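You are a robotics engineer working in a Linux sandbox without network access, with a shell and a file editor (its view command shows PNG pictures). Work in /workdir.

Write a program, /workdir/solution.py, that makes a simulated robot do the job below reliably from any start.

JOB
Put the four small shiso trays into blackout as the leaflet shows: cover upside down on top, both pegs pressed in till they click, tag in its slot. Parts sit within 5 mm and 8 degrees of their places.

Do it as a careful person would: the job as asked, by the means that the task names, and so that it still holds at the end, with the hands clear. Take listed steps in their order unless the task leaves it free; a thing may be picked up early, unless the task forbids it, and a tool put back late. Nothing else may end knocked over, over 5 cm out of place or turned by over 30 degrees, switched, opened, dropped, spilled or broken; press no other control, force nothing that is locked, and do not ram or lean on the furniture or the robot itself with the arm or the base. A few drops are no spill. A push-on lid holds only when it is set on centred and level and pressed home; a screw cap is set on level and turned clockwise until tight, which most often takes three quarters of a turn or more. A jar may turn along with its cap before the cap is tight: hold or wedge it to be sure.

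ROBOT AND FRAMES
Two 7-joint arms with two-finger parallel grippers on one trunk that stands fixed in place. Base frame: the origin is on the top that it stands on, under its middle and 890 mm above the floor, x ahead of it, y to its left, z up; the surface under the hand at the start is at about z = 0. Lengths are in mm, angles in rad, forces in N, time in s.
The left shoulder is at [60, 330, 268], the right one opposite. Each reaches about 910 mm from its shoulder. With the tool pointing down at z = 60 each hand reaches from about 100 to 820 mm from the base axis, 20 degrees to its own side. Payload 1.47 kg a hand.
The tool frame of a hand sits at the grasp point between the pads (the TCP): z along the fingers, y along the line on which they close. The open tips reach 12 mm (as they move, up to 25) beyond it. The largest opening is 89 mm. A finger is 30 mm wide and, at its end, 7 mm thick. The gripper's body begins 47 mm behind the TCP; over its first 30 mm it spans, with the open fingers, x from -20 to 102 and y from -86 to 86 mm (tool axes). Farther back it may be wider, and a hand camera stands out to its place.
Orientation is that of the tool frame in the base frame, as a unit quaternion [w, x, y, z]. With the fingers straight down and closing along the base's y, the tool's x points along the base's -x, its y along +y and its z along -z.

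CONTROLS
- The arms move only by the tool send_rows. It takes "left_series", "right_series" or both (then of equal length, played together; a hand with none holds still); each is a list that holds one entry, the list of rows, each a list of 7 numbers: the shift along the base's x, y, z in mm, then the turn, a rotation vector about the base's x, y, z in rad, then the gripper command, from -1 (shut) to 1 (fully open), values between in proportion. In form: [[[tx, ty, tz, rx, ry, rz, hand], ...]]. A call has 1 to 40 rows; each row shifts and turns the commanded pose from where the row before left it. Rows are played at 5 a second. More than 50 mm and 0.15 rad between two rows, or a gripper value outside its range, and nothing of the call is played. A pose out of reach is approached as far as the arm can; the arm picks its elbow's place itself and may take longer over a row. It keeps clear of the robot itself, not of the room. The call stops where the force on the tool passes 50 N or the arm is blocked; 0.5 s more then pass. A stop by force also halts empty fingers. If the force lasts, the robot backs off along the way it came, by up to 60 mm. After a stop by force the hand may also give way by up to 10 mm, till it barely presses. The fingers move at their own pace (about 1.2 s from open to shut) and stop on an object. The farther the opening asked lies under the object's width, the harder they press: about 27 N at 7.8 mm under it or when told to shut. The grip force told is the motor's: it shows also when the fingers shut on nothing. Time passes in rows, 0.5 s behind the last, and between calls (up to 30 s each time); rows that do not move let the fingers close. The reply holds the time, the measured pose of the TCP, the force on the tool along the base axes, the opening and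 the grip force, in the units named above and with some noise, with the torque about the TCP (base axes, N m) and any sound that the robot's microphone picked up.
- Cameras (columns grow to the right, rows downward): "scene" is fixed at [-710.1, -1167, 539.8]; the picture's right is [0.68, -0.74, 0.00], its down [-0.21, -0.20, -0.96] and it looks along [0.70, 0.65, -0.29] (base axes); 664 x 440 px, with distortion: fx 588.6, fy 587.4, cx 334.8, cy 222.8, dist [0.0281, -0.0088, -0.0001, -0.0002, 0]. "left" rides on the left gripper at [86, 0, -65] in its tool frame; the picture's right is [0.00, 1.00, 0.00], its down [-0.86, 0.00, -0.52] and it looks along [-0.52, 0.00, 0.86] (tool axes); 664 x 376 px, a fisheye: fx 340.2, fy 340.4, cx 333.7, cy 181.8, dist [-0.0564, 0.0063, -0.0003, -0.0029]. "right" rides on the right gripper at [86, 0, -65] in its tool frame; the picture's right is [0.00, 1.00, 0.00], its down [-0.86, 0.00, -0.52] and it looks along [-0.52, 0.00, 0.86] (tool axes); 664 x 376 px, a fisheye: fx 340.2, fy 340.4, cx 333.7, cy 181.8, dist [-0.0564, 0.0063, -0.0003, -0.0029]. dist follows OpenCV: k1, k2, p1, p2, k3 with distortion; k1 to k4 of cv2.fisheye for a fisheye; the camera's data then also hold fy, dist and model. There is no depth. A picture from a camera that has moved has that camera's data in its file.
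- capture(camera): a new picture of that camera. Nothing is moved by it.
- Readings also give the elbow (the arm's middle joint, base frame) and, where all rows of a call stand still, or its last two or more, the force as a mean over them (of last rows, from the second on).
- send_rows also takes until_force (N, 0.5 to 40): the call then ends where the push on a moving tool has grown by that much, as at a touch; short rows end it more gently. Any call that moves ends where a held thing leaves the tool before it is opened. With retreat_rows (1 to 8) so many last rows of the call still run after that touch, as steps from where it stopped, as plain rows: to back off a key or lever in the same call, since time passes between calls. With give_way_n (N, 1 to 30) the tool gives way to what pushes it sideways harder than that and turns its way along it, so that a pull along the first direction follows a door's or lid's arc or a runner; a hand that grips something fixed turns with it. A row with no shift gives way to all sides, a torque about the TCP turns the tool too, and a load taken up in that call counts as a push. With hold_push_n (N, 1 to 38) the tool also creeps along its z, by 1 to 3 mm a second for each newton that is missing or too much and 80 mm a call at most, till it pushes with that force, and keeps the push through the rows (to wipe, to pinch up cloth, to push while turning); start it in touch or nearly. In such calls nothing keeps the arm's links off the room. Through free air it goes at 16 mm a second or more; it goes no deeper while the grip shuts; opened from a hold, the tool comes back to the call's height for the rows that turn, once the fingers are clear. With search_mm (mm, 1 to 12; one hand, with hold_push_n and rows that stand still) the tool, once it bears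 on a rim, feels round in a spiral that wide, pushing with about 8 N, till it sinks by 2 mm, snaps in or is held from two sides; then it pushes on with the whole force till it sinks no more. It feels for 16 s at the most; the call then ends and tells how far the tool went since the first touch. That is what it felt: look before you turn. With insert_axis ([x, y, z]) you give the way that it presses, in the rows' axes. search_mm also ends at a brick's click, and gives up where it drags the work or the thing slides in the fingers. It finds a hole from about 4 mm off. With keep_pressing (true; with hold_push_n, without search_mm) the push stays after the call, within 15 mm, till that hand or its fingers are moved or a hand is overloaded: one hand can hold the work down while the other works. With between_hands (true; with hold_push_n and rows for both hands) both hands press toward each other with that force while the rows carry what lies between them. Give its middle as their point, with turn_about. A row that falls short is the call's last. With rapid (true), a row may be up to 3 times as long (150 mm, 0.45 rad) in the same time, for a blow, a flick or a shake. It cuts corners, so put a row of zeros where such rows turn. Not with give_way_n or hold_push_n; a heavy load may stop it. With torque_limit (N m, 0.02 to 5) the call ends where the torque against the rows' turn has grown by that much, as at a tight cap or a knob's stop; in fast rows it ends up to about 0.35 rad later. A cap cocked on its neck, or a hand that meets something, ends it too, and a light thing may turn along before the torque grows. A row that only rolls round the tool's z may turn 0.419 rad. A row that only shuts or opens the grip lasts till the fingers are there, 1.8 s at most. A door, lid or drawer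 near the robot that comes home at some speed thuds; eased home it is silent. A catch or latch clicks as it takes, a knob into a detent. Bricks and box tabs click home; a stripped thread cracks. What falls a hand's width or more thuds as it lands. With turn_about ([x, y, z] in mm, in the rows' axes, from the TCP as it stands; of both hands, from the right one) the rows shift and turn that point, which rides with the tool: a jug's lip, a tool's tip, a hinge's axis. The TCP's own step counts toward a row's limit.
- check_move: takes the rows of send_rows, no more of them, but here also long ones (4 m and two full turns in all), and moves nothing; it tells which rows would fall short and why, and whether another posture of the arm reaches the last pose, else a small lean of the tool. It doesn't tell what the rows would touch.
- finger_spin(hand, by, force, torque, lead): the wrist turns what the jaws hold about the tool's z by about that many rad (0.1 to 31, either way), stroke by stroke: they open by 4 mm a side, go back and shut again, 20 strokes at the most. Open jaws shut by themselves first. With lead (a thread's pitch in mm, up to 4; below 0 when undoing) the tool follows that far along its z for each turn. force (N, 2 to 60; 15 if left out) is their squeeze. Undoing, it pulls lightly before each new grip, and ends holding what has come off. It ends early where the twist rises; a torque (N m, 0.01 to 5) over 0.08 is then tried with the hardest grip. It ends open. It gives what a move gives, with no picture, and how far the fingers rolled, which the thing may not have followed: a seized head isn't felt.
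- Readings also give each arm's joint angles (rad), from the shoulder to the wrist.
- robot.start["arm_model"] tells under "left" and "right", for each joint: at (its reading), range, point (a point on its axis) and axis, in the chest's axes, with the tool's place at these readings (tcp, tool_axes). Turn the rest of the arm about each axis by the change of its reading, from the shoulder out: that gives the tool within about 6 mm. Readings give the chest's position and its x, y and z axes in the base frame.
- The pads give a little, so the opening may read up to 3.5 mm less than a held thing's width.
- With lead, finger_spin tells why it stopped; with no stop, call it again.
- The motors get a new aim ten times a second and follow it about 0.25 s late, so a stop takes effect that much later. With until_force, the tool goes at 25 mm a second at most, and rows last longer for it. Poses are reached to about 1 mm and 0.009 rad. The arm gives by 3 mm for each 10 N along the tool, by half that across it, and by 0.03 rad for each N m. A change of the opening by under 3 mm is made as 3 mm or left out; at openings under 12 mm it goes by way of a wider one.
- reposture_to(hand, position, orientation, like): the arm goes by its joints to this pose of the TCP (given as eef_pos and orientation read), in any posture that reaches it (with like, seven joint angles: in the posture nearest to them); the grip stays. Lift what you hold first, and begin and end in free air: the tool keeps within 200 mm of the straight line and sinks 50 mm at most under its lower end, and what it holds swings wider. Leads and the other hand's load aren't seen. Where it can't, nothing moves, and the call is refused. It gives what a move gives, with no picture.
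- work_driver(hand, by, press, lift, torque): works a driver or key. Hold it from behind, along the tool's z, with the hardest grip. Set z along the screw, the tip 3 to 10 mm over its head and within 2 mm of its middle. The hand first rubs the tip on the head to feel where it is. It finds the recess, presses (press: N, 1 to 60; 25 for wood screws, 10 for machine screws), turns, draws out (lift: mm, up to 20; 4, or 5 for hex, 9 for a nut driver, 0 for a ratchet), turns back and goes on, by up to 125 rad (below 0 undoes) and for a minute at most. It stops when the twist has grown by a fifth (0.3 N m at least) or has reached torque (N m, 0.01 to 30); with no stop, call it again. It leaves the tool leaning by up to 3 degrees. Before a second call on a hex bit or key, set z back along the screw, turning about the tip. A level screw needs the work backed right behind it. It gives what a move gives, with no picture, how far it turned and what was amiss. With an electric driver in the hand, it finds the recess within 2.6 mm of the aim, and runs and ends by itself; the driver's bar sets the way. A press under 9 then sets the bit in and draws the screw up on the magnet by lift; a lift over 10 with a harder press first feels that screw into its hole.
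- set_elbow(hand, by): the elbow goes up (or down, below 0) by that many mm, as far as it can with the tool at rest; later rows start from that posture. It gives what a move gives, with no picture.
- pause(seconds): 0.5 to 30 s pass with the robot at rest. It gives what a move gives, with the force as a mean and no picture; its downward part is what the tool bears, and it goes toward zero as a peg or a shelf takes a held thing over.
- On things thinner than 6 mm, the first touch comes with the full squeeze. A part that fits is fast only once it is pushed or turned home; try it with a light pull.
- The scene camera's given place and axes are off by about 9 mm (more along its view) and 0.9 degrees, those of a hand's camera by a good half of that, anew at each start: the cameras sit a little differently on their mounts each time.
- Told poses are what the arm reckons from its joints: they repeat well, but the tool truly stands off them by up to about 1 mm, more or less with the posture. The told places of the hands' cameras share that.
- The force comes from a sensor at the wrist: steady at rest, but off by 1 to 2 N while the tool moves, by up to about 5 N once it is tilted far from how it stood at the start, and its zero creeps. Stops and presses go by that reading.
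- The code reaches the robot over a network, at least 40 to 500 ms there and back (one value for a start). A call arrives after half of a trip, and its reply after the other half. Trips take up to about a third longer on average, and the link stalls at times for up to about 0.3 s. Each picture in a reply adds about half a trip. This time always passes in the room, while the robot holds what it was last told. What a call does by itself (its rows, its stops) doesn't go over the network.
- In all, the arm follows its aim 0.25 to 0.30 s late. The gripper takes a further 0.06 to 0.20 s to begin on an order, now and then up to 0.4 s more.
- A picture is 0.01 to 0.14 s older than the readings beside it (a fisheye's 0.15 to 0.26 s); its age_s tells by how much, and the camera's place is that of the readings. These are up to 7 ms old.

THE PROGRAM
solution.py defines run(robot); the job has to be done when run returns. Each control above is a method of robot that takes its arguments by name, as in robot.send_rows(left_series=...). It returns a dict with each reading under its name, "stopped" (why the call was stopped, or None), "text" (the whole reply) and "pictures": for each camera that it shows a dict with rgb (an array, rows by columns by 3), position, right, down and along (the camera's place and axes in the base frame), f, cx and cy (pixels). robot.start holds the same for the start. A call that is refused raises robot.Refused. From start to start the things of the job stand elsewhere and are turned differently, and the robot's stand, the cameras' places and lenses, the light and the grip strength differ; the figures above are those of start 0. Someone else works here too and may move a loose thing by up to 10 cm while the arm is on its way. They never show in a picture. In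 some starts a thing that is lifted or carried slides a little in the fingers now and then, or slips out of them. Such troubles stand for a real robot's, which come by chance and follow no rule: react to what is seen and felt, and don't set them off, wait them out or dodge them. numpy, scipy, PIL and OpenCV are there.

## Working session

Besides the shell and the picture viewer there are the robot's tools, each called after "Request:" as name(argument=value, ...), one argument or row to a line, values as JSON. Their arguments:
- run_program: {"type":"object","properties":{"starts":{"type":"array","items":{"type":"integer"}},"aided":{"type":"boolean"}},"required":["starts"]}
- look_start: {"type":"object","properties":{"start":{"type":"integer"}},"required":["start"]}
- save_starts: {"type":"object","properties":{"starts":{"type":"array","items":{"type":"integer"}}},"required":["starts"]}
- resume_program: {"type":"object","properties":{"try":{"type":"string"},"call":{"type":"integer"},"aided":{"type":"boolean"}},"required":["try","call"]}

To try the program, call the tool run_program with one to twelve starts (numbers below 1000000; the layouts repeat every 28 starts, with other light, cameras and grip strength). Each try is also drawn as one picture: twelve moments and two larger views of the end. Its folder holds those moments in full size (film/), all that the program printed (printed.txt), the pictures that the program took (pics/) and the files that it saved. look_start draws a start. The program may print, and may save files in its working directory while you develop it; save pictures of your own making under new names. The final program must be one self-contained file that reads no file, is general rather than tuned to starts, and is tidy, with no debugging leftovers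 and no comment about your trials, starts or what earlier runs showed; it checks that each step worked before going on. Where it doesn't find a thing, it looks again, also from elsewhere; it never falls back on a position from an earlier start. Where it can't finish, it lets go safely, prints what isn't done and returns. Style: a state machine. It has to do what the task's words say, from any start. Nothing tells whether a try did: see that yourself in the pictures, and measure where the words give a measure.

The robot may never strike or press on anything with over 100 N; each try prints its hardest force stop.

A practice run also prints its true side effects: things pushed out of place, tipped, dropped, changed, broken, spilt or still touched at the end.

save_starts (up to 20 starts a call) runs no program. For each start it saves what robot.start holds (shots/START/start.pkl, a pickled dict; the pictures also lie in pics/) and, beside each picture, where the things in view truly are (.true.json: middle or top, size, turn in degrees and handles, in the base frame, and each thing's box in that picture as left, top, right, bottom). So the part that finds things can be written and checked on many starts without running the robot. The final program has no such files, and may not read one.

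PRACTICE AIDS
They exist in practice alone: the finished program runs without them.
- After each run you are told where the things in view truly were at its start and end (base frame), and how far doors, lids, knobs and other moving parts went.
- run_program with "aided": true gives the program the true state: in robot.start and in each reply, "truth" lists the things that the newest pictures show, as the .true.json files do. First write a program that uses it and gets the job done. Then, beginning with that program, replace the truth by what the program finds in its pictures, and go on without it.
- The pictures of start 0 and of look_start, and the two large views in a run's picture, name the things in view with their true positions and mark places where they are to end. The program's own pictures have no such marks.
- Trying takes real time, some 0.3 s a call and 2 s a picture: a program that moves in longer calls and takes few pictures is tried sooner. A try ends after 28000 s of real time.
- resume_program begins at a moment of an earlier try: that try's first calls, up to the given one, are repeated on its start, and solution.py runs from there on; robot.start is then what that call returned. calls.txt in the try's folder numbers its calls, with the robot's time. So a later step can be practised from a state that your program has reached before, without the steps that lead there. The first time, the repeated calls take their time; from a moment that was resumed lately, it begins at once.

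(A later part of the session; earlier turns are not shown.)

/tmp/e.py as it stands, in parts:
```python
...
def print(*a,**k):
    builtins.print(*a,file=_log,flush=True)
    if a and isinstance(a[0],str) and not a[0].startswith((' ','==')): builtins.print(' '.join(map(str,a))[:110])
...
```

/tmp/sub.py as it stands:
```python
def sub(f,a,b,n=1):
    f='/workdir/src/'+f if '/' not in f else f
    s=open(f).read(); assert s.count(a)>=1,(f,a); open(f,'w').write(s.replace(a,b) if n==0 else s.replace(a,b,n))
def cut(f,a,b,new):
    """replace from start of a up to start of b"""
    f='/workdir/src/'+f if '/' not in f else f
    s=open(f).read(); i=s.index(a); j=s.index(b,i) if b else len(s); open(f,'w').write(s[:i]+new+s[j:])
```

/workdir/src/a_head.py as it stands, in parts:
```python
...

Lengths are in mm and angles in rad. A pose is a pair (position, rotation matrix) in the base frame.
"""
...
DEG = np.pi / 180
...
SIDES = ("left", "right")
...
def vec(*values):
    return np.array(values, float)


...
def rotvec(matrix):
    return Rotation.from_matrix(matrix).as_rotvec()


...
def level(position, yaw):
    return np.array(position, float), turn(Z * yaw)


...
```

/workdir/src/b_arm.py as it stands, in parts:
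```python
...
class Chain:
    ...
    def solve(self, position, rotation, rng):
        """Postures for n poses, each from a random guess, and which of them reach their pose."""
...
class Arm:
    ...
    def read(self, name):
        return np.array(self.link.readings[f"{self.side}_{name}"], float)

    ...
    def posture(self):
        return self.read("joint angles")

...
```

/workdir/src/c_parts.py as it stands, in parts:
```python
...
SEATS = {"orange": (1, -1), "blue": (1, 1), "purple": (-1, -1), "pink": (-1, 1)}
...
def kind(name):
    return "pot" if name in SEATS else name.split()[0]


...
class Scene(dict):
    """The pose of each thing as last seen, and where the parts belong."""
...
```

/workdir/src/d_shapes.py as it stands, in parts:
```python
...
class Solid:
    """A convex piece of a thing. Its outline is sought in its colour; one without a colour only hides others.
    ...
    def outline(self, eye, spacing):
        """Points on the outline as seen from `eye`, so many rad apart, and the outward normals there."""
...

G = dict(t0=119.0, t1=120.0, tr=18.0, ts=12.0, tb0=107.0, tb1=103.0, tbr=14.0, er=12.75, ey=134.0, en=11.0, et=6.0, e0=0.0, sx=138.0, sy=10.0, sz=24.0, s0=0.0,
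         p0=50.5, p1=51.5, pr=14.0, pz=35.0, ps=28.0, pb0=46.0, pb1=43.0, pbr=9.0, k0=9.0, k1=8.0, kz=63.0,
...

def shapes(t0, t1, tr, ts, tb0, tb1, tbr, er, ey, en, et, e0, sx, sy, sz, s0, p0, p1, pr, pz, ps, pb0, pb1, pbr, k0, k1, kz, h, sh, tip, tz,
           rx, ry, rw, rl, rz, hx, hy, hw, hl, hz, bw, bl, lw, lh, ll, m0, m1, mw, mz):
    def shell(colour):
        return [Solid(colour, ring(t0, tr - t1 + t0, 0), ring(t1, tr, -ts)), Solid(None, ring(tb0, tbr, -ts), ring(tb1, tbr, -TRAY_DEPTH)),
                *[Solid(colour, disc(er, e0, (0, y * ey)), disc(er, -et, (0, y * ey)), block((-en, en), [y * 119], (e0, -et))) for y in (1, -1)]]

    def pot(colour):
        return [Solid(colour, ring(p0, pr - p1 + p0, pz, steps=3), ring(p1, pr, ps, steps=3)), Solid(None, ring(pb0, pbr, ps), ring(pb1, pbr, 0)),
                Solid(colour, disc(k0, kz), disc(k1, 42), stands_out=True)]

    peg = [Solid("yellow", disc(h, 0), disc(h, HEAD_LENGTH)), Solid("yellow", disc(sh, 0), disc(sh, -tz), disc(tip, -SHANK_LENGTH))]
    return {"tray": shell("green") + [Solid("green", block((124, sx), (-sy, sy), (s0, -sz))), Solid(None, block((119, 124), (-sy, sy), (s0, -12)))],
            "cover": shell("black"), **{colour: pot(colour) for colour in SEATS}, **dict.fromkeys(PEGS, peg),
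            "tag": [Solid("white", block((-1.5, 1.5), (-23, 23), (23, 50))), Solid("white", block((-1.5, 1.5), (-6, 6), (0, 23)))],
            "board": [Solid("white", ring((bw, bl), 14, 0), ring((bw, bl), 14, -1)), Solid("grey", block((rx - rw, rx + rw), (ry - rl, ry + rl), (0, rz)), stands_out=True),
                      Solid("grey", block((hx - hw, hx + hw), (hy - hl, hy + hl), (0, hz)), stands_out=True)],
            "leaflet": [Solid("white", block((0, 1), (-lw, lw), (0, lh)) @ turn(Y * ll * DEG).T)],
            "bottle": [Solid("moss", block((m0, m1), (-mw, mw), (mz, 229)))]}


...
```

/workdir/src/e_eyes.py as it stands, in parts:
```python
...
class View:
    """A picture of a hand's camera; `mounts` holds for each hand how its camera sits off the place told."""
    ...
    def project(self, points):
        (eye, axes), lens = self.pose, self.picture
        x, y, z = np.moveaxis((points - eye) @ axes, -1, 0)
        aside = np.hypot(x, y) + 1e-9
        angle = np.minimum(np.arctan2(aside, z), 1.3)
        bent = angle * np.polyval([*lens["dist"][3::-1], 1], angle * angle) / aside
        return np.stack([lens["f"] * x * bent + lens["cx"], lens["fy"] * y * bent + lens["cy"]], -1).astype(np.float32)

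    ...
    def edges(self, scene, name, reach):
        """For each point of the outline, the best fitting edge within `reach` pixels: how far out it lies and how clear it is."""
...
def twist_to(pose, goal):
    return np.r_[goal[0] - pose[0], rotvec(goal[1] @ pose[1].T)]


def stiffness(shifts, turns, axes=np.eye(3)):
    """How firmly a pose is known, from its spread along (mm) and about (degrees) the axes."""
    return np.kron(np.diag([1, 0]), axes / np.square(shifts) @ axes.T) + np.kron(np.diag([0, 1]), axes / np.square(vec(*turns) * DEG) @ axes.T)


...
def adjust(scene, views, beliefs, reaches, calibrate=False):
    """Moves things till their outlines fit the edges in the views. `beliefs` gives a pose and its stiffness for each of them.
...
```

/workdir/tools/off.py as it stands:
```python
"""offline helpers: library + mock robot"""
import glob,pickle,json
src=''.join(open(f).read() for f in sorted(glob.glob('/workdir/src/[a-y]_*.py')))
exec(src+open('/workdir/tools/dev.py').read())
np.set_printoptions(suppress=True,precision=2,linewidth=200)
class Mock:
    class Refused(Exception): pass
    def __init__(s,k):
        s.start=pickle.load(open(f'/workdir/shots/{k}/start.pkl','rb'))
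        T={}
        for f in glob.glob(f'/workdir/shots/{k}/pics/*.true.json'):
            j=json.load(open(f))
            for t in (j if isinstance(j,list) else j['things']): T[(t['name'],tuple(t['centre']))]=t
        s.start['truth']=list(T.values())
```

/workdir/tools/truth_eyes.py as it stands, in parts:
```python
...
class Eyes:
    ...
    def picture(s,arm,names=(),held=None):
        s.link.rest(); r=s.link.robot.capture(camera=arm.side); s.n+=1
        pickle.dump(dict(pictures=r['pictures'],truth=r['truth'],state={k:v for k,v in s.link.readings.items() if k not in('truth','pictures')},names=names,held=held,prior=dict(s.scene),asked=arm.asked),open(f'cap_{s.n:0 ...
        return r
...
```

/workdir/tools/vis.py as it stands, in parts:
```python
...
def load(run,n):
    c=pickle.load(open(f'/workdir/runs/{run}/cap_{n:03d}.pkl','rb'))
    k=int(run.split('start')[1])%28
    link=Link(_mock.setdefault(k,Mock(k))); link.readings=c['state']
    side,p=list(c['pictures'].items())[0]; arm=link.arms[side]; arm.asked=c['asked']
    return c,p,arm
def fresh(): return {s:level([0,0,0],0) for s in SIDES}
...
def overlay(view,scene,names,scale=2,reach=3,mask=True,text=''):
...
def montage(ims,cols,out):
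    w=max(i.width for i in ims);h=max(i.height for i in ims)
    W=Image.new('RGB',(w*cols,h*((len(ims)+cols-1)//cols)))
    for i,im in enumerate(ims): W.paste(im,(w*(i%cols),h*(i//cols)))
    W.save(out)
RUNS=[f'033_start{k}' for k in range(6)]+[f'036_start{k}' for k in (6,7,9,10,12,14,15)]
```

```bash
cd /workdir && cat > tools/geo.py <<'E'
"""offline shape fit: sets = list of (scene, mounts, beliefs, [(view, scene_names)])"""
_oi=Solid.__init__
def _init(s,colour,*c,**k): _oi(s,colour,*c,**k); s.corners=np.vstack(c)
Solid.__init__=_init
def geo_rates(view,scene,name,points,steps,pieces,dC):
    pos,ax=scene[name]; loc=(points-pos)@ax; g=(steps/(steps**2).sum(1,keepdims=True))@ax
    out=np.zeros((len(points),len(dC)))
    for k in np.unique(pieces):
        s=SHAPES[name][k]; r=np.flatnonzero(pieces==k); a,b=s.ends; d=b-a
        f=np.clip(np.einsum('nec,ec->ne',loc[r,None]-a,d)/(d*d).sum(1),0,1)
        e=np.linalg.norm(a+f[...,None]*d-loc[r,None],axis=2).argmin(1); f=f[np.arange(len(r)),e]
        ia,ib=(np.linalg.norm(x[e][:,None]-s.corners,axis=2).argmin(1) for x in (a,b))
        for j,D in enumerate(dC):
            D=D[name][k]
            if D.any(): out[r,j]=((D[ia]*(1-f)[:,None]+D[ib]*f[:,None])*g[r]).sum(1)
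    return out
def geo_step(sets,keys,reach=3,intr=False):
    global SHAPES
    SHAPES=shapes(**G)
    dC=[]
    for k in keys:
        S=shapes(**{**G,k:G[k]+.01}); dC.append({n:[(a.corners-b.corners)/.01 for a,b in zip(S[n],SHAPES[n])] for n in S})
    K=len(keys); H=np.eye(K)/9; b=np.zeros(K); allres=collections.defaultdict(list); intrs=[]
    for items in sets:   # items: (mounts, {var:(pose,firm)}, [(view,scene,{name:var})])
        m,B,obs=items; col={n:slice(K+20+6*i,K+26+6*i) for i,n in enumerate(B)}; N=K+20+6*len(B)
        A=np.zeros((N,N)); r=np.zeros(N); cur={}
        for view,scene,names in obs:
            for name,var in names.items():
                cur[var]=scene[name]
                p,st,pc=view.outline(scene,name); e=view.edges(scene,name,reach)
                if not len(p): continue
                g=st/(st**2).sum(1,keepdims=True); J=np.zeros((len(p),N)); told=view.told[1]; o=K+10*SIDES.index(view.side)
                J[:,:K]=geo_rates(view,scene,name,p,st,pc,dC)
                J[:,col[var]]=np.hstack([g,np.cross(p-scene[name][0],g)])
                J[:,o:o+6]=-np.hstack([g@told,np.cross(p-view.pose[0],g)@told])
                u=view.project(p)-[view.picture['cx'],view.picture['cy']]; n2=view.project(p+st)-view.project(p); n2/=(n2**2).sum(1,keepdims=True)
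                J[:,o+6]=(u*n2).sum(1); J[:,o+7:o+9]=n2; J[:,o+9]=(u*n2).sum(1)*(u*u).sum(1)/view.f**2
                w=e.strengths/(1+(e.offsets/(.4*reach))**2)**2/1.44
                A+=(J.T*w)@J; r+=(J.T*w)@e.offsets
                for k in np.unique(pc): allres[kind(name),k]+=list(e.offsets[(pc==k)&(e.strengths>.5)])
        for i,s in enumerate(SIDES):
            o=K+10*i; A[o:o+6,o:o+6]+=MOUNT_STIFFNESS; r[o:o+6]+=MOUNT_STIFFNESS@twist_to(m[s],level([0,0,0],0))
            A[o+6:o+10,o+6:o+10]+=np.diag(1/np.square([.01,2,2,.01]) if intr else [1e12]*4)
        for v,(pose,firm) in B.items():
            A[col[v],col[v]]+=firm
            if v in cur: r[col[v]]+=firm@twist_to(cur[v],pose)
        Ci=np.linalg.inv(A[K:,K:]); H+=A[:K,:K]-A[:K,K:]@Ci@A[K:,:K]; b+=r[:K]-A[:K,K:]@Ci@r[K:]
        intrs.append((Ci,A[K:,:K],r[K:]))
    d=np.linalg.solve(H,b); sd=np.sqrt(np.diag(np.linalg.inv(H)))
    if intr:
        for Ci,C,r in intrs:
            x=Ci@(r-C@d); s=np.sqrt(np.diag(Ci)); print(x[6:10]*[100,1,1,100],x[16:20]*[100,1,1,100],'+-',s[6:10]*[100,1,1,100],s[:6]*[1,1,1,57,57,57])
    for k,x in zip(keys,d): G[k]=round(G[k]+x,2)
    SHAPES=shapes(**G)
    return dict(zip(keys,sd.round(2))),{k:(len(v),round(np.median(v),2),round(np.median(np.abs(v)),2)) for k,v in allres.items() if v}
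E
cat > /tmp/v3.py <<'E'
exec(open('/workdir/tools/vis.py').read()); exec(open('/workdir/tools/geo.py').read())
data=[]
for run in RUNS:
    sc,m,B=pickle.load(open(f'/tmp/fit_{run}.pkl','rb')); sc=Scene(sc)
    B['leaflet']=(sc['leaflet'],stiffness((5,5,.3),(.2,.2,3))); B['bottle']=(sc['bottle'],stiffness((1,1,.3),(.2,.2,1)))
    t=[t for t in Mock(int(run.split('start')[1])).start['truth'] if t['name']=='misting bottle'][0]; sc['bottle']=level(sc['bottle'][0],t['yaw']*DEG); B['bottle']=(sc['bottle'],B['bottle'][1])
    data.append((sc,m,B,[View(*load(run,n)[1:],m) for n in range(1,15)]))
keys='t0 t1 tr ts er ey en et e0 sx sy sz s0 p0 p1 pr pz ps k0 k1 kz rx ry rw rl rz hx hy hw hl hz bw bl lw lh m0 m1 mw mz'.split()
for it,reach in enumerate((6,5,4,3,3,2,2)):
    for sc,m,B,views in data: adjust(sc,views,B,(reach,reach),True)
    sd,res=geo_step([(m,B,[(v,sc,{n:n for n in B}) for v in views]) for sc,m,B,views in data],keys,reach,intr=it==6)
    if it>4: print({k:float(G[k]) for k in keys})
print({k:float(v) for k,v in sd.items()});print(res)
for run,(sc,m,B,views) in zip(RUNS,data):
    print(run,*[np.r_[m[s][0],rotvec(m[s][1])/DEG] for s in SIDES]); print('   ',*[f"{n[:3]}{np.round(sc[n][0]-B[n][0][0],1)}" for n in B])
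    pickle.dump((dict(sc),m,B),open(f'/tmp/fit2_{run}.pkl','wb'))
E
time python3 /tmp/v3.py 2>&1 | sed 's/np.float64//g; s/np.int64//g'
```

```text
{'t0': 119.5, 't1': 118.9, 'tr': 24.87, 'ts': 12.81, 'er': 12.71, 'ey': 134.25, 'en': 11.27, 'et': 3.35, 'e0': 1.02, 'sx': 136.99, 'sy': 9.55, 'sz': 27.02, 's0': 1.52, 'p0': 53.07, 'p1': 53.5, 'pr': 22.06, 'pz': 30.05, 'ps': 27.3, 'k0': 9.0, 'k1': 7.42, 'kz': 63.48, 'rx': -138.29, 'ry': 285.43, 'rw': 11.8, 'rl': 49.93, 'rz': 20.33, 'hx': -138.37, 'hy': 400.55, 'hw': 7.03, 'hl': 10.39, 'hz': 26.4, 'bw': 160.35, 'bl': 460.78, 'lw': 210.17, 'lh': 276.75, 'm0': -35.1, 'm1': 36.88, 'mw': 10.84, 'mz': 198.92}
[-0.18 -0.03  0.21 -0.05] [-0.16 -0.12 -0.25  0.15] +- [0.08 0.34 0.27 0.09] [0.09 0.11 0.24 0.05 0.06 0.02]
[ 0.1  -0.09  0.25 -0.14] [ 0.21 -0.03  0.2  -0.17] +- [0.08 0.35 0.27 0.1 ] [0.08 0.11 0.23 0.05 0.06 0.02]
[-0.36 -0.   -0.11  0.16] [-0.16 -0.15 -0.39  0.16] +- [0.11 0.35 0.24 0.09] [0.21 0.24 0.39 0.04 0.06 0.01]
[-0.07  0.19  0.2  -0.06] [-0.34  0.31 -0.32  0.19] +- [0.08 0.31 0.26 0.09] [0.09 0.11 0.23 0.05 0.05 0.02]
[-0.06 -0.16  0.25  0.06] [-0.08  0.63 -0.35  0.09] +- [0.1  0.36 0.24 0.08] [0.19 0.22 0.36 0.04 0.06 0.01]
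[-0.04 -0.42 -0.32  0.02] [-0.1   0.63 -0.08  0.14] +- [0.09 0.39 0.32 0.11] [0.09 0.13 0.27 0.05 0.07 0.02]
[-0.19  0.47  0.02  0.19] [-0.05 -0.44  0.12  0.09] +- [0.12 0.38 0.25 0.09] [0.2  0.25 0.41 0.04 0.06 0.01]
[-0.15 -0.05 -0.12  0.06] [ 0.2   0.43  0.37 -0.25] +- [0.09 0.35 0.22 0.08] [0.18 0.21 0.33 0.04 0.06 0.01]
[-0.1  -0.12  0.06 -0.11] [-0.06 -0.48  0.07  0.09] +- [0.08 0.34 0.29 0.1 ] [0.09 0.12 0.25 0.05 0.06 0.02]
[-0.04 -0.27 -0.08 -0.13] [-0.03 -0.55  0.3   0.04] +- [0.09 0.37 0.32 0.1 ] [0.1  0.12 0.27 0.06 0.07 0.02]
[ 0.23 -0.3   0.06 -0.15] [ 0.05 -0.05 -0.13 -0.02] +- [0.13 0.39 0.27 0.1 ] [0.23 0.25 0.44 0.04 0.07 0.02]
[-0.05  0.05 -0.1  -0.08] [-0.24  0.5  -0.79  0.07] +- [0.08 0.37 0.28 0.1 ] [0.09 0.11 0.25 0.05 0.06 0.02]
[ 0.05 -0.18  0.05 -0.09] [ 0.15 -0.53  0.6  -0.06] +- [0.08 0.34 0.28 0.09] [0.09 0.11 0.24 0.05 0.06 0.02]
{'t0': 119.5, 't1': 118.83, 'tr': 24.78, 'ts': 12.95, 'er': 12.7, 'ey': 134.26, 'en': 11.27, 'et': 3.35, 'e0': 1.0, 'sx': 136.97, 'sy': 9.55, 'sz': 26.92, 's0': 1.55, 'p0': 53.05, 'p1': 53.48, 'pr': 22.05, 'pz': 30.08, 'ps': 27.23, 'k0': 9.01, 'k1': 7.4, 'kz': 63.44, 'rx': -138.26, 'ry': 285.49, 'rw': 11.79, 'rl': 49.92, 'rz': 20.33, 'hx': -138.36, 'hy': 400.62, 'hw': 7.02, 'hl': 10.4, 'hz': 26.39, 'bw': 160.37, 'bl': 460.86, 'lw': 210.15, 'lh': 276.63, 'm0': -35.0, 'm1': 36.74, 'mw': 10.82, 'mz': 198.74}
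{'t0': 0.03, 't1': 0.07, 'tr': 0.13, 'ts': 0.17, 'er': 0.04, 'ey': 0.07, 'en': 0.07, 'et': 0.15, 'e0': 0.12, 'sx': 0.1, 'sy': 0.06, 'sz': 0.32, 's0': 0.17, 'p0': 0.03, 'p1': 0.02, 'pr': 0.06, 'pz': 0.09, 'ps': 0.11, 'k0': 0.03, 'k1': 0.04, 'kz': 0.11, 'rx': 0.07, 'ry': 0.12, 'rw': 0.05, 'rl': 0.06, 'rz': 0.19, 'hx': 0.1, 'hy': 0.15, 'hw': 0.08, 'hl': 0.11, 'hz': 0.34, 'bw': 0.04, 'bl': 0.1, 'lw': 0.07, 'lh': 0.2, 'm0': 0.39, 'm1': 0.4, 'mw': 0.06, 'mz': 0.24}
{('tray', (0)): (21040, (0.0), (0.32)), ('tray', (4)): (2189, (-0.02), (0.43)), ('pot', (0)): (34882, (-0.02), (0.26)), ('pot', (2)): (7977, (-0.0), (0.44)), ('board', (0)): (9662, (0.01), (0.24)), ('board', (1)): (4243, (-0.02), (0.24)), ('leaflet', (0)): (8071, (-0.01), (0.51)), ('bottle', (0)): (1963, (-0.13), (0.61)), ('tray', (2)): (2335, (-0.03), (0.32)), ('tray', (3)): (2736, (0.05), (0.41)), ('cover', (0)): (6776, (-0.06), (0.23)), ('board', (2)): (989, (-0.02), (0.18)), ('cover', (2)): (651, (-0.11), (0.29)), ('cover', (3)): (735, (-0.1), (0.29))}
033_start0 [ 3.08 -0.96  0.75 -0.33  0.16  0.41] [-3.67 -2.79 -3.14 -0.46 -0.14  0.1 ]
    tra[-0.6  0.1 -0.3] ora[ 0.2  0.7 -0.1] blu[ 0.5  1.3 -0.2] pur[-0.2  1.4  0.2] pin[-0.3  1.   0.2] cov[ 0.4 -0.8 -0.4] boa[0.4 0.5 0.4] lea[3.4 0.5 0.2] bot[-0.6  0.9 -0.2]
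033_start1 [-4.57  2.9  11.96 -0.75  0.08 -0.41] [-1.79  7.88  8.76 -0.17 -0.08  0.29]
    tra[-0.6 -0.1  0.1] ora[ 0.6 -1.1 -0. ] blu[ 1.1 -1.1  0.7] pur[ 1.  -0.7  0. ] pin[ 0.7 -0.8  0. ] cov[-2.5  0.2 -0.1] boa[-0.4 -1.6  0.3] lea[ 1.8 -0.6  0.1] bot[ 0.1  0.2 -0.2]
033_start2 [ 0.05  1.42  4.78  0.19 -0.12 -0.27] [-1.26  5.69 -4.81 -0.27  0.6  -0.19]
    tra[-0.5 -1.3  0.2] ora[-0.5 -1.  -0.3] blu[-5.3  0.5 -0.5] pur[-0.9 -0.2 -0.2] pin[-1.  -1.  -0.3] cov[ 0.3 -1.2  0. ] boa[ 0.1 -1.   0.2] lea[ 2.6 -3.9  0.4] bot[ 0.5  0.  -0.2]
033_start3 [ 2.84  0.56  6.5   0.43 -0.01  0.25] [-7.17 -0.33  1.58  0.38 -0.42  0.02]
    tra[-0.1 -0.6 -0.1] ora[ 0.  -0.  -0.3] blu[-0.8  0.4  0. ] pur[-0.5  0.3  0.3] pin[-0.5  0.2 -0. ] cov[-0.  -1.9 -0.3] boa[ 0.  -0.2  0.4] lea[ 3.5 -2.   0.2] bot[-0.5  0.5 -0.2]
033_start4 [-4.52  4.39 -2.76  0.17  0.14 -0.24] [-3.78  0.63 -7.99  0.16  0.32  0.14]
    tra[ 0.3 -0.2 -0.2] ora[-0.7 -0.6  0.2] blu[-5.9 -0.3  1.3] pur[-1.2 -1.1  0.2] pin[-0.7 -0.8 -0.1] cov[ 0.7 -0.1 -0.4] boa[ 0.1 -1.4 -0.3] lea[2.2 0.4 0.5] bot[ 0.9 -1.  -0.2]
033_start5 [ 5.85 -0.53  4.02 -0.34  0.   -0.17] [ 2.97 -0.8  -0.79 -0.32  0.47 -0.57]
    tra[ 1.6  1.4 -0. ] ora[ 0.7 -0.7 -0.1] blu[ 0.9 -0.7  0.2] pur[-0.1 -1.  -0.1] pin[ 0.1 -1.3 -0.3] cov[ 3.1  1.  -0.3] boa[ 1.8 -1.5  0.2] lea[4.8 3.2 0.5] bot[ 0.1 -0.4 -0.2]
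036_start6 [  2.23   0.67 -13.78   0.38  -0.16   0.52] [ 1.12  3.46 -0.65 -0.12  0.07 -0.18]
    tra[-1.8  0.9  0.2] ora[-0.1  1.  -1.3] blu[ 0.2  1.9 -0.4] pur[-0.6  1.7 -0.3] pin[-0.9  1.1 -0.3] cov[-1.9  0.2  0.1] boa[-1.3  0.7  0.2] lea[1.9 0.1 0.4] bot[ 0.1  2.1 -0.2]
036_start7 [ 0.97 -0.75 -1.44  0.21  0.11 -0.06] [ 3.36  3.86  4.79 -0.88  0.4   0.22]
    tra[1.1 0.4 0. ] ora[ 1.4  1.5 -0.1] blu[0.7 1.6 0.4] pur[ 1.   0.6 -0.1] pin[ 1.3  0.6 -0.5] cov[0.3 2.  0.4] boa[1.4 0.3 0.2] lea[3.8 0.7 0.1] bot[0.2 0.5 0. ]
036_start9 [ 4.59  3.1  -1.68  0.32  0.17  0.42] [-2.32  2.17 -4.92 -0.05  0.7   0.61]
    tra[-0.8  0.3 -0.1] ora[-0.   0.5 -0.2] blu[-0.4  0.8  0.1] pur[-0.3  1.4  0.1] pin[-0.3  0.8  0.1] cov[-1.6 -0.1 -0.3] boa[-0.7  0.4  0.4] lea[ 1.6 -1.4  0.1] bot[-0.6  1.2 -0.1]
036_start10 [ 2.05 -2.15 -3.94 -0.    0.31 -0.02] [ 0.03 -1.7   4.66 -0.13 -0.02 -0.13]
    tra[-1.5  0.1 -0.1] ora[-0.2  0.6 -0.3] blu[ 0.3 -4.3  0.5] pur[0.2 1.4 0.1] pin[0.  1.2 0.1] cov[-2.1 -0.7 -0. ] boa[-1.2  0.6  0.2] lea[ 1.5 -1.2  0.2] bot[-0.3  1.4 -0.1]
036_start12 [ 2.82 -0.49  5.41 -0.37 -0.03 -0.1 ] [-5.5  -0.09 -6.53 -0.53 -0.07 -0.05]
    tra[ 1.2  1.3 -0.3] ora[ 0.9 -0.9  0.2] blu[ 0.3 -2.2  1.7] pur[ 1.6 -1.1  0.2] pin[ 1.1 -0.2  0.2] cov[ 1.   0.2 -0.3] boa[ 1.3 -1.4 -0.2] lea[ 3.2 -0.4  0.4] bot[-0.2 -0.9 -0.1]
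036_start14 [-1.24  3.81  4.43 -0.11 -0.02 -0.29] [  0.72   4.83 -12.3    0.12   0.35  -0.37]
    tra[ 0.4 -1.3 -0.4] ora[-0.8 -0.4 -0.3] blu[-1.7 -3.3 -0.4] pur[-1.4 -0.2  0.1] pin[-1.1 -0.3  0.1] cov[ 1.2 -2.9 -0. ] boa[ 0.2 -0.9  0.6] lea[ 2.5 -3.3  0.2] bot[ 1.  -0.1 -0.2]
036_start15 [-4.05  5.37 -1.23 -0.21  0.4  -0.17] [ 2.07  4.94 -0.77 -0.09  0.08  0.15]
    tra[-0.1 -0.1  0. ] ora[ 0.8 -0.6  0. ] blu[ 1.4 -0.4 -0.2] pur[ 1.1 -0.3  0. ] pin[ 1.  -0.3  0. ] cov[-1.6  0.7  0. ] boa[ 0.2 -1.3  0.1] lea[ 2.2 -0.1  0.1] bot[ 0.1  0.5 -0.2]
real	1m15.042s
user	1m14.193s
sys	0m0.836s
```

```bash
cd /workdir && python3 - <<'E'
exec(open('/tmp/sub.py').read())
cut('d_shapes.py',"G = dict(","\n\ndef shapes",'''G = dict(t0=119.3, t1=119.3, tr=24.8, ts=12.5, tb0=107.0, tb1=103.0, tbr=16.0, er=12.7, ey=134.0, en=11.3, et=5.5, e0=0.0, sx=137.0, sy=9.6, sz=26.0, s0=0.0,
         p0=53.05, p1=53.5, pr=22.0, pz=30.0, ps=27.2, pb0=46.0, pb1=43.0, pbr=14.0, k0=9.0, k1=7.4, kz=63.2,
         h=8.5, sh=3.5, tip=1.2, tz=12.0, rx=-138.2, ry=285.4, rw=11.9, rl=50.0, rz=20.5, hx=-138.3, hy=400.5, hw=7.0, hl=10.4, hz=26.2, bw=160.3, bl=460.6,
         lw=210.0, lh=277.0, ll=20.0, m0=-35.0, m1=37.0, mw=11.0, mz=199.0)
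''')
E
cat > /tmp/v4.py <<'E'
exec(open('/workdir/tools/vis.py').read())
ims=[]
for run,n,name,P,h in [('036_start7',9,'tray',(0,134,-3),45),('036_start7',10,'tray',(0,134,-3),45),('036_start7',11,'tray',(0,134,-3),45),('036_start7',12,'tray',(131,0,-10),45),('036_start7',13,'tray',(131,0,-10),45),('036_start7',14,'tray',(131,0,-10),45),
   ('033_start0',9,'tray',(0,-134,-3),45),('033_start0',10,'tray',(0,-134,-3),45),('033_start0',28,'cover',(0,-134,-3),45),('033_start0',28,'cover',(0,134,-3),45),('033_start0',28,'cover',(110,110,-13),45),('033_start0',28,'cover',(-110,-110,-13),45),('033_start0',28,'cover',(110,-110,-13),45),('033_start0',28,'cover',(-110,110,-13),45),('033_start0',15,'purple',(0,0,30),70),('033_start0',11,'orange',(0,0,30),70),('033_start0',10,'purple',(0,0,30),70),('033_start0',9,'tray',(110,-110,-13),45),('033_start0',15,'pink',(0,0,30),70)]:
    sc,m,B=pickle.load(open(f'/tmp/fit2_{run}.pkl','rb')); sc=Scene(sc); v=View(*load(run,n)[1:],m)
    if n>14: adjust(sc,[v],{name:(sc[name],stiffness((3,3,.3),(.2,.2,2)))},(6,3,2))
    u=v.project(sc[name][0]+sc[name][1]@vec(*P))
    if not(10<u[0]<650 and 10<u[1]<366): continue
    s=180/h; im=overlay(v,sc,sc,s,3,False); u=(vec(664,376)-u)*s
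    ims.append(im.crop((int(u[0]-180),int(u[1]-180),int(u[0]+180),int(u[1]+180))))
montage(ims,5,'/workdir/view/a.png')
E
python3 /tmp/v4.py
```

```text
(no output)
```

View /workdir/view/a.png

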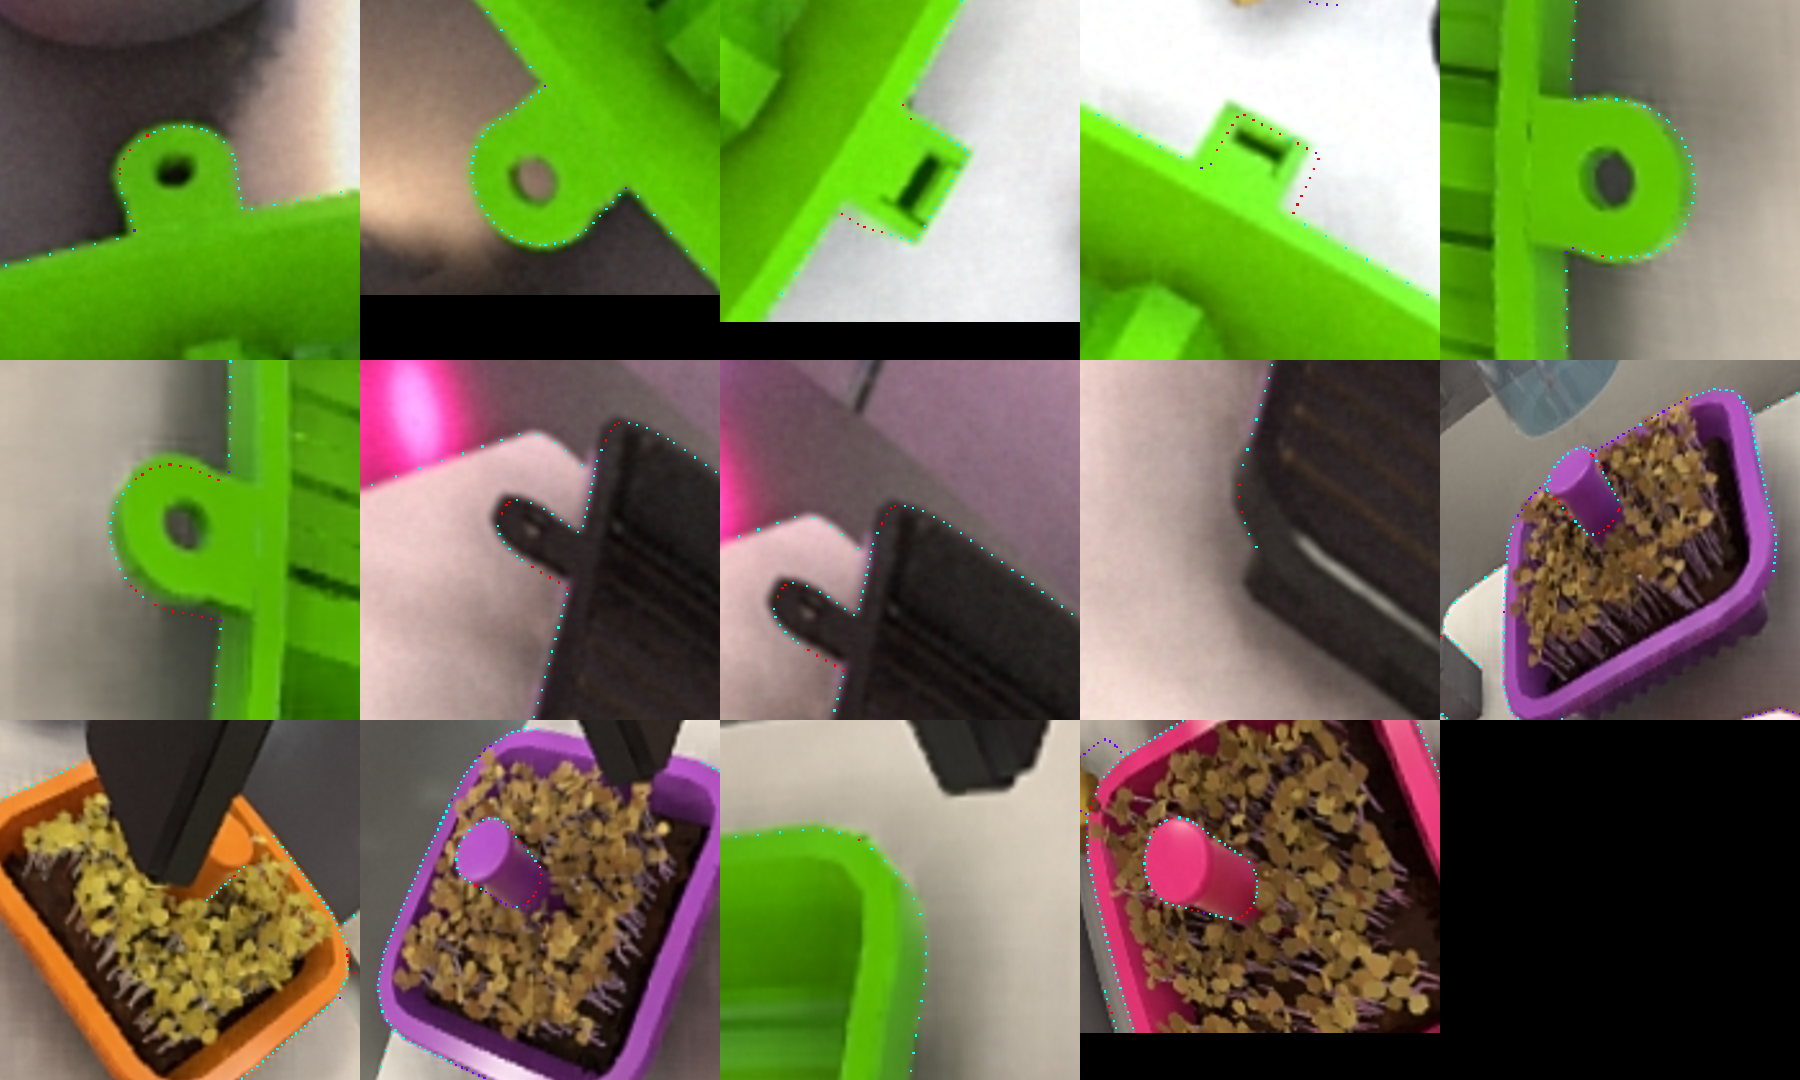

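```bash
cd /workdir && cat > /tmp/v5.py <<'E'
exec(open('/workdir/tools/vis.py').read())
for run in ['033_start0','036_start7','033_start5']:
    sc,m,B=pickle.load(open(f'/tmp/fit2_{run}.pkl','rb')); sc=Scene(sc); print(run)
    for n in range(1,16):
        c,p,arm=load(run,n); mm=dict(m); v=View(p,arm,mm); s2=Scene(sc)
        BB={k:(sc[k],np.eye(6)*1e8) for k in ('tray',*SEATS,'cover','board')}
        cnt=sum(v.edges(s2,k,3).strengths.sum() for k in BB)
        if cnt<150: continue
        v.told=v.pose; v.mounts=mm=fresh()
        adjust(s2,[v],BB,(4,3,2),True)
        tw=twist_to(v.told,v.pose); P=v.told[0]+v.told[1][:,2]*(v.told[0][2]-40)/-v.told[1][2,2]
        e=[v.edges(s2,k,3) for k in BB]; o=np.concatenate([x.offsets[x.strengths>.5] for x in e])
        R=arm.pose[1]
        print(n,arm.side[0],int(cnt),'cam',tw[:3],tw[3:]/DEG,'at aim',tw[:3]+np.cross(tw[3:],P-v.told[0]),'res',np.median(abs(o)).round(2),'| told',R.T@(p['position']-arm.pose[0]),'q7',arm.posture[6].round(1),p.get('age_s'))
E
python3 /tmp/v5.py
```

```text
033_start0
1 l 299 cam [0.45 0.69 1.04] [-0.05 -0.   -0.04] at aim [0.45 0.3  1.06] res 0.18 | told [ 87.16   0.19 -64.3 ] q7 2.3 0.242
2 l 300 cam [ 0.86 -0.35  0.21] [-0.    0.1   0.06] at aim [ 0.17 -0.34  0.19] res 0.17 | told [ 87.13  -0.82 -64.41] q7 2.0 0.236
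3 l 871 cam [0.3  1.09 0.02] [-0.13  0.01 -0.08] at aim [ 0.28  0.04 -0.03] res 0.14 | told [ 87.2    0.75 -64.3 ] q7 -2.6 0.244
4 l 703 cam [-0.53 -1.14 -0.56] [ 0.14 -0.01 -0.06] at aim [-0.38 -0.12 -0.45] res 0.16 | told [ 86.11   0.87 -64.95] q7 -1.5 0.251
5 r 598 cam [ 0.31  0.61 -0.41] [-0.07  0.02 -0.02] at aim [ 0.13  0.08 -0.43] res 0.18 | told [ 86.06  -1.38 -63.88] q7 2.7 0.211
6 r 373 cam [-1.2   1.62 -0.51] [-0.2  -0.15 -0.06] at aim [-0.03  0.07 -0.69] res 0.13 | told [ 87.2    0.12 -63.37] q7 1.6 0.216
7 r 894 cam [ 0.95  1.39 -0.1 ] [-0.08  0.1   0.03] at aim [ 0.24  0.81 -0.15] res 0.18 | told [ 85.4   -1.16 -64.23] q7 -2.5 0.235
8 r 752 cam [-0.04  2.39  0.05] [-0.13 -0.01  0.03] at aim [0.02 1.41 0.16] res 0.25 | told [ 84.71   0.07 -64.27] q7 -1.1 0.223
9 l 775 cam [ 0.16 -0.02 -0.24] [0.01 0.05 0.02] at aim [ 0.   -0.03 -0.18] res 0.23 | told [ 85.49  -0.7  -64.9 ] q7 1.1 0.258
10 l 804 cam [ 0.15 -0.44 -0.32] [ 0.08  0.02 -0.01] at aim [ 0.1  -0.18 -0.31] res 0.2 | told [ 86.77   0.61 -64.69] q7 -2.3 0.231
11 l 690 cam [ 0.06 -0.1  -0.37] [ 0.05  0.01 -0.02] at aim [ 0.03  0.06 -0.33] res 0.19 | told [ 86.25   0.87 -64.75] q7 -1.6 0.24
12 r 231 cam [ 0.12  1.06 -0.68] [-0.18  0.07  0.05] at aim [-0.1   0.27 -0.4 ] res 0.2 | told [ 84.86   0.09 -63.97] q7 -1.1 0.224
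13 r 313 cam [ 0.04  0.48 -0.38] [-0.04  0.01 -0.03] at aim [-0.06  0.28 -0.34] res 0.3 | told [ 84.79  -0.93 -63.84] q7 -2.0 0.237
14 r 458 cam [-0.46  0.82 -0.72] [ 0.06 -0.06  0.05] at aim [-0.27  1.04 -0.71] res 0.27 | told [ 87.08   1.07 -63.71] q7 1.5 0.24
15 l 682 cam [ 0.57  0.09 -0.36] [ 0.03  0.05 -0.04] at aim [ 0.48  0.13 -0.37] res 0.25 | told [ 86.44   0.91 -64.62] q7 -1.4 0.243
036_start7
1 l 726 cam [ 0.79  0.65 -0.09] [-0.09  0.08  0.01] at aim [ 0.22 -0.03 -0.12] res 0.17 | told [ 85.3    0.43 -65.08] q7 2.3 0.222
2 l 728 cam [ 0.09 -0.28 -0.03] [0.04 0.02 0.03] at aim [-0.06  0.06 -0.07] res 0.14 | told [ 86.46   1.01 -64.7 ] q7 2.0 0.213
3 l 715 cam [-0.98 -0.43 -0.02] [ 0.03 -0.08 -0.05] at aim [-0.35 -0.27  0.05] res 0.17 | told [ 85.46   0.2  -65.08] q7 -2.6 0.228
4 l 402 cam [-1.69 -0.25 -0.34] [ 0.1  -0.15 -0.05] at aim [-0.51  0.5  -0.22] res 0.17 | told [ 85.86  -0.54 -64.74] q7 -1.5 0.22
5 r 252 cam [-0.99 -0.24  2.14] [-0.17 -0.04 -0.05] at aim [-0.68 -1.58  2.17] res 0.15 | told [ 86.9    0.84 -63.24] q7 2.7 0.2
6 r 206 cam [ 1.41  1.75 -0.29] [-0.24 -0.09 -0.04] at aim [ 2.08 -0.03 -0.52] res 0.19 | told [ 84.91   1.3  -63.96] q7 1.6 0.191
7 r 487 cam [ 0.44 -2.01 -0.08] [0.1  0.04 0.01] at aim [ 0.12 -1.26 -0.15] res 0.23 | told [ 87.04   0.62 -63.37] q7 -2.5 0.206
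8 r 373 cam [-0.98 -3.14 -1.  ] [ 0.36 -0.17  0.04] at aim [ 0.28 -0.45 -1.32] res 0.18 | told [ 86.95  -1.28 -63.31] q7 -1.1 0.197
9 l 450 cam [-0.53  0.52 -0.26] [ 0.02 -0.02 -0.06] at aim [-0.44  0.67 -0.29] res 0.27 | told [ 86.94  -0.26 -64.78] q7 1.0 0.227
10 l 509 cam [-0.   -0.34 -0.39] [ 0.05  0.01 -0.01] at aim [-0.06 -0.16 -0.39] res 0.21 | told [ 85.44  -0.09 -64.8 ] q7 -2.3 0.224
11 l 261 cam [-0.08 -0.22 -0.72] [ 0.07 -0.02 -0.  ] at aim [ 0.01  0.06 -0.62] res 0.21 | told [ 85.79  -0.69 -64.99] q7 -1.6 0.224
12 r 311 cam [-1.19 -0.91 -0.22] [ 0.19 -0.33  0.09] at aim [ 0.25 -0.18 -0.72] res 0.22 | told [ 86.08  -1.53 -63.61] q7 0.3 0.178
13 r 231 cam [ 0.82 -3.65 -0.4 ] [0.29 0.   0.1 ] at aim [ 0.93 -2.37 -0.76] res 0.24 | told [ 87.45  -0.54 -63.28] q7 -1.3 0.207
14 r 384 cam [ 1.33  2.47 -0.23] [-0.32 -0.35  0.04] at aim [ 2.77  1.11 -0.9 ] res 0.26 | told [ 84.46   0.18 -64.19] q7 2.1 0.209
15 l 525 cam [ 0.63  0.2  -0.03] [ 0.11 -0.05  0.07] at aim [0.64 0.53 0.17] res 0.25 | told [ 85.98  -0.9  -64.96] q7 -1.5 0.212
033_start5
1 l 255 cam [-1.4   0.42  1.28] [-0.06  0.03  0.09] at aim [-1.62  0.02  1.27] res 0.28 | told [ 85.75  -1.03 -64.85] q7 2.3 0.183
2 l 252 cam [0.32 0.89 0.55] [-0.06  0.12  0.02] at aim [-0.55  0.42  0.57] res 0.17 | told [ 85.12  -0.15 -65.29] q7 2.0 0.205
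3 l 821 cam [ 0.04 -0.95  0.42] [0.15 0.04 0.11] at aim [-0.31  0.21  0.44] res 0.21 | told [ 86.6   -1.29 -64.64] q7 -2.6 0.195
4 l 642 cam [ 0.26  0.48 -0.13] [-0.06  0.02  0.03] at aim [ 0.08  0.02 -0.19] res 0.23 | told [ 86.87  -0.51 -64.48] q7 -1.5 0.211
5 r 592 cam [ 1.56 -0.81 -0.09] [ 0.16  0.16 -0.02] at aim [ 0.34  0.37 -0.21] res 0.26 | told [ 84.3    1.21 -64.12] q7 2.7 0.193
6 r 414 cam [ 2.37 -1.21 -0.15] [ 0.01  0.36 -0.03] at aim [-0.33 -1.13 -0.13] res 0.26 | told [ 84.6   -1.24 -63.84] q7 1.6 0.188
7 r 811 cam [ 0.04  0.7  -0.91] [-0.11  0.1   0.02] at aim [-0.71 -0.11 -0.97] res 0.29 | told [ 84.95   1.35 -63.81] q7 -2.5 0.192
8 r 673 cam [-1.23 -3.64 -0.98] [ 0.1  -0.07  0.05] at aim [-0.64 -2.92 -1.06] res 0.25 | told [ 86.91   1.74 -62.55] q7 -1.1 0.201
9 l 644 cam [ 0.45 -0.85 -1.41] [ 0.27  0.12 -0.02] at aim [ 0.02  0.11 -1.26] res 0.33 | told [ 86.61   0.99 -64.69] q7 1.1 0.197
10 l 725 cam [-0.35 -0.01 -0.04] [ 0.02 -0.09  0.  ] at aim [-0.05  0.07  0.06] res 0.23 | told [ 86.13  -1.09 -64.67] q7 -2.3 0.206
11 l 570 cam [-0.07  0.13 -0.22] [-0.02 -0.09  0.02] at aim [ 0.22  0.08 -0.18] res 0.23 | told [ 87.4   -0.47 -64.54] q7 -1.6 0.186
12 r 235 cam [-1.75 -1.39 -0.36] [ 0.2  -0.28  0.13] at aim [-0.4  -0.59 -0.71] res 0.15 | told [ 87.66   1.14 -63.12] q7 -1.2 0.2
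13 r 284 cam [-0.42 -2.05 -0.16] [ 0.28 -0.07  0.07] at aim [-0.02 -0.8  -0.45] res 0.2 | told [ 86.76   2.04 -63.11] q7 -2.0 0.186
14 r 386 cam [ 1.85  1.36 -0.14] [-0.34  0.36  0.03] at aim [ 0.31 -0.12 -0.12] res 0.49 | told [ 86.18  -1.9  -63.34] q7 1.4 0.178
15 r 581 cam [-0.91 -0.56  0.83] [-0.27  0.18  0.08] at aim [-1.59 -1.38  0.42] res 0.26 | told [ 85.3   -1.86 -63.02] q7 2.1 0.199
```

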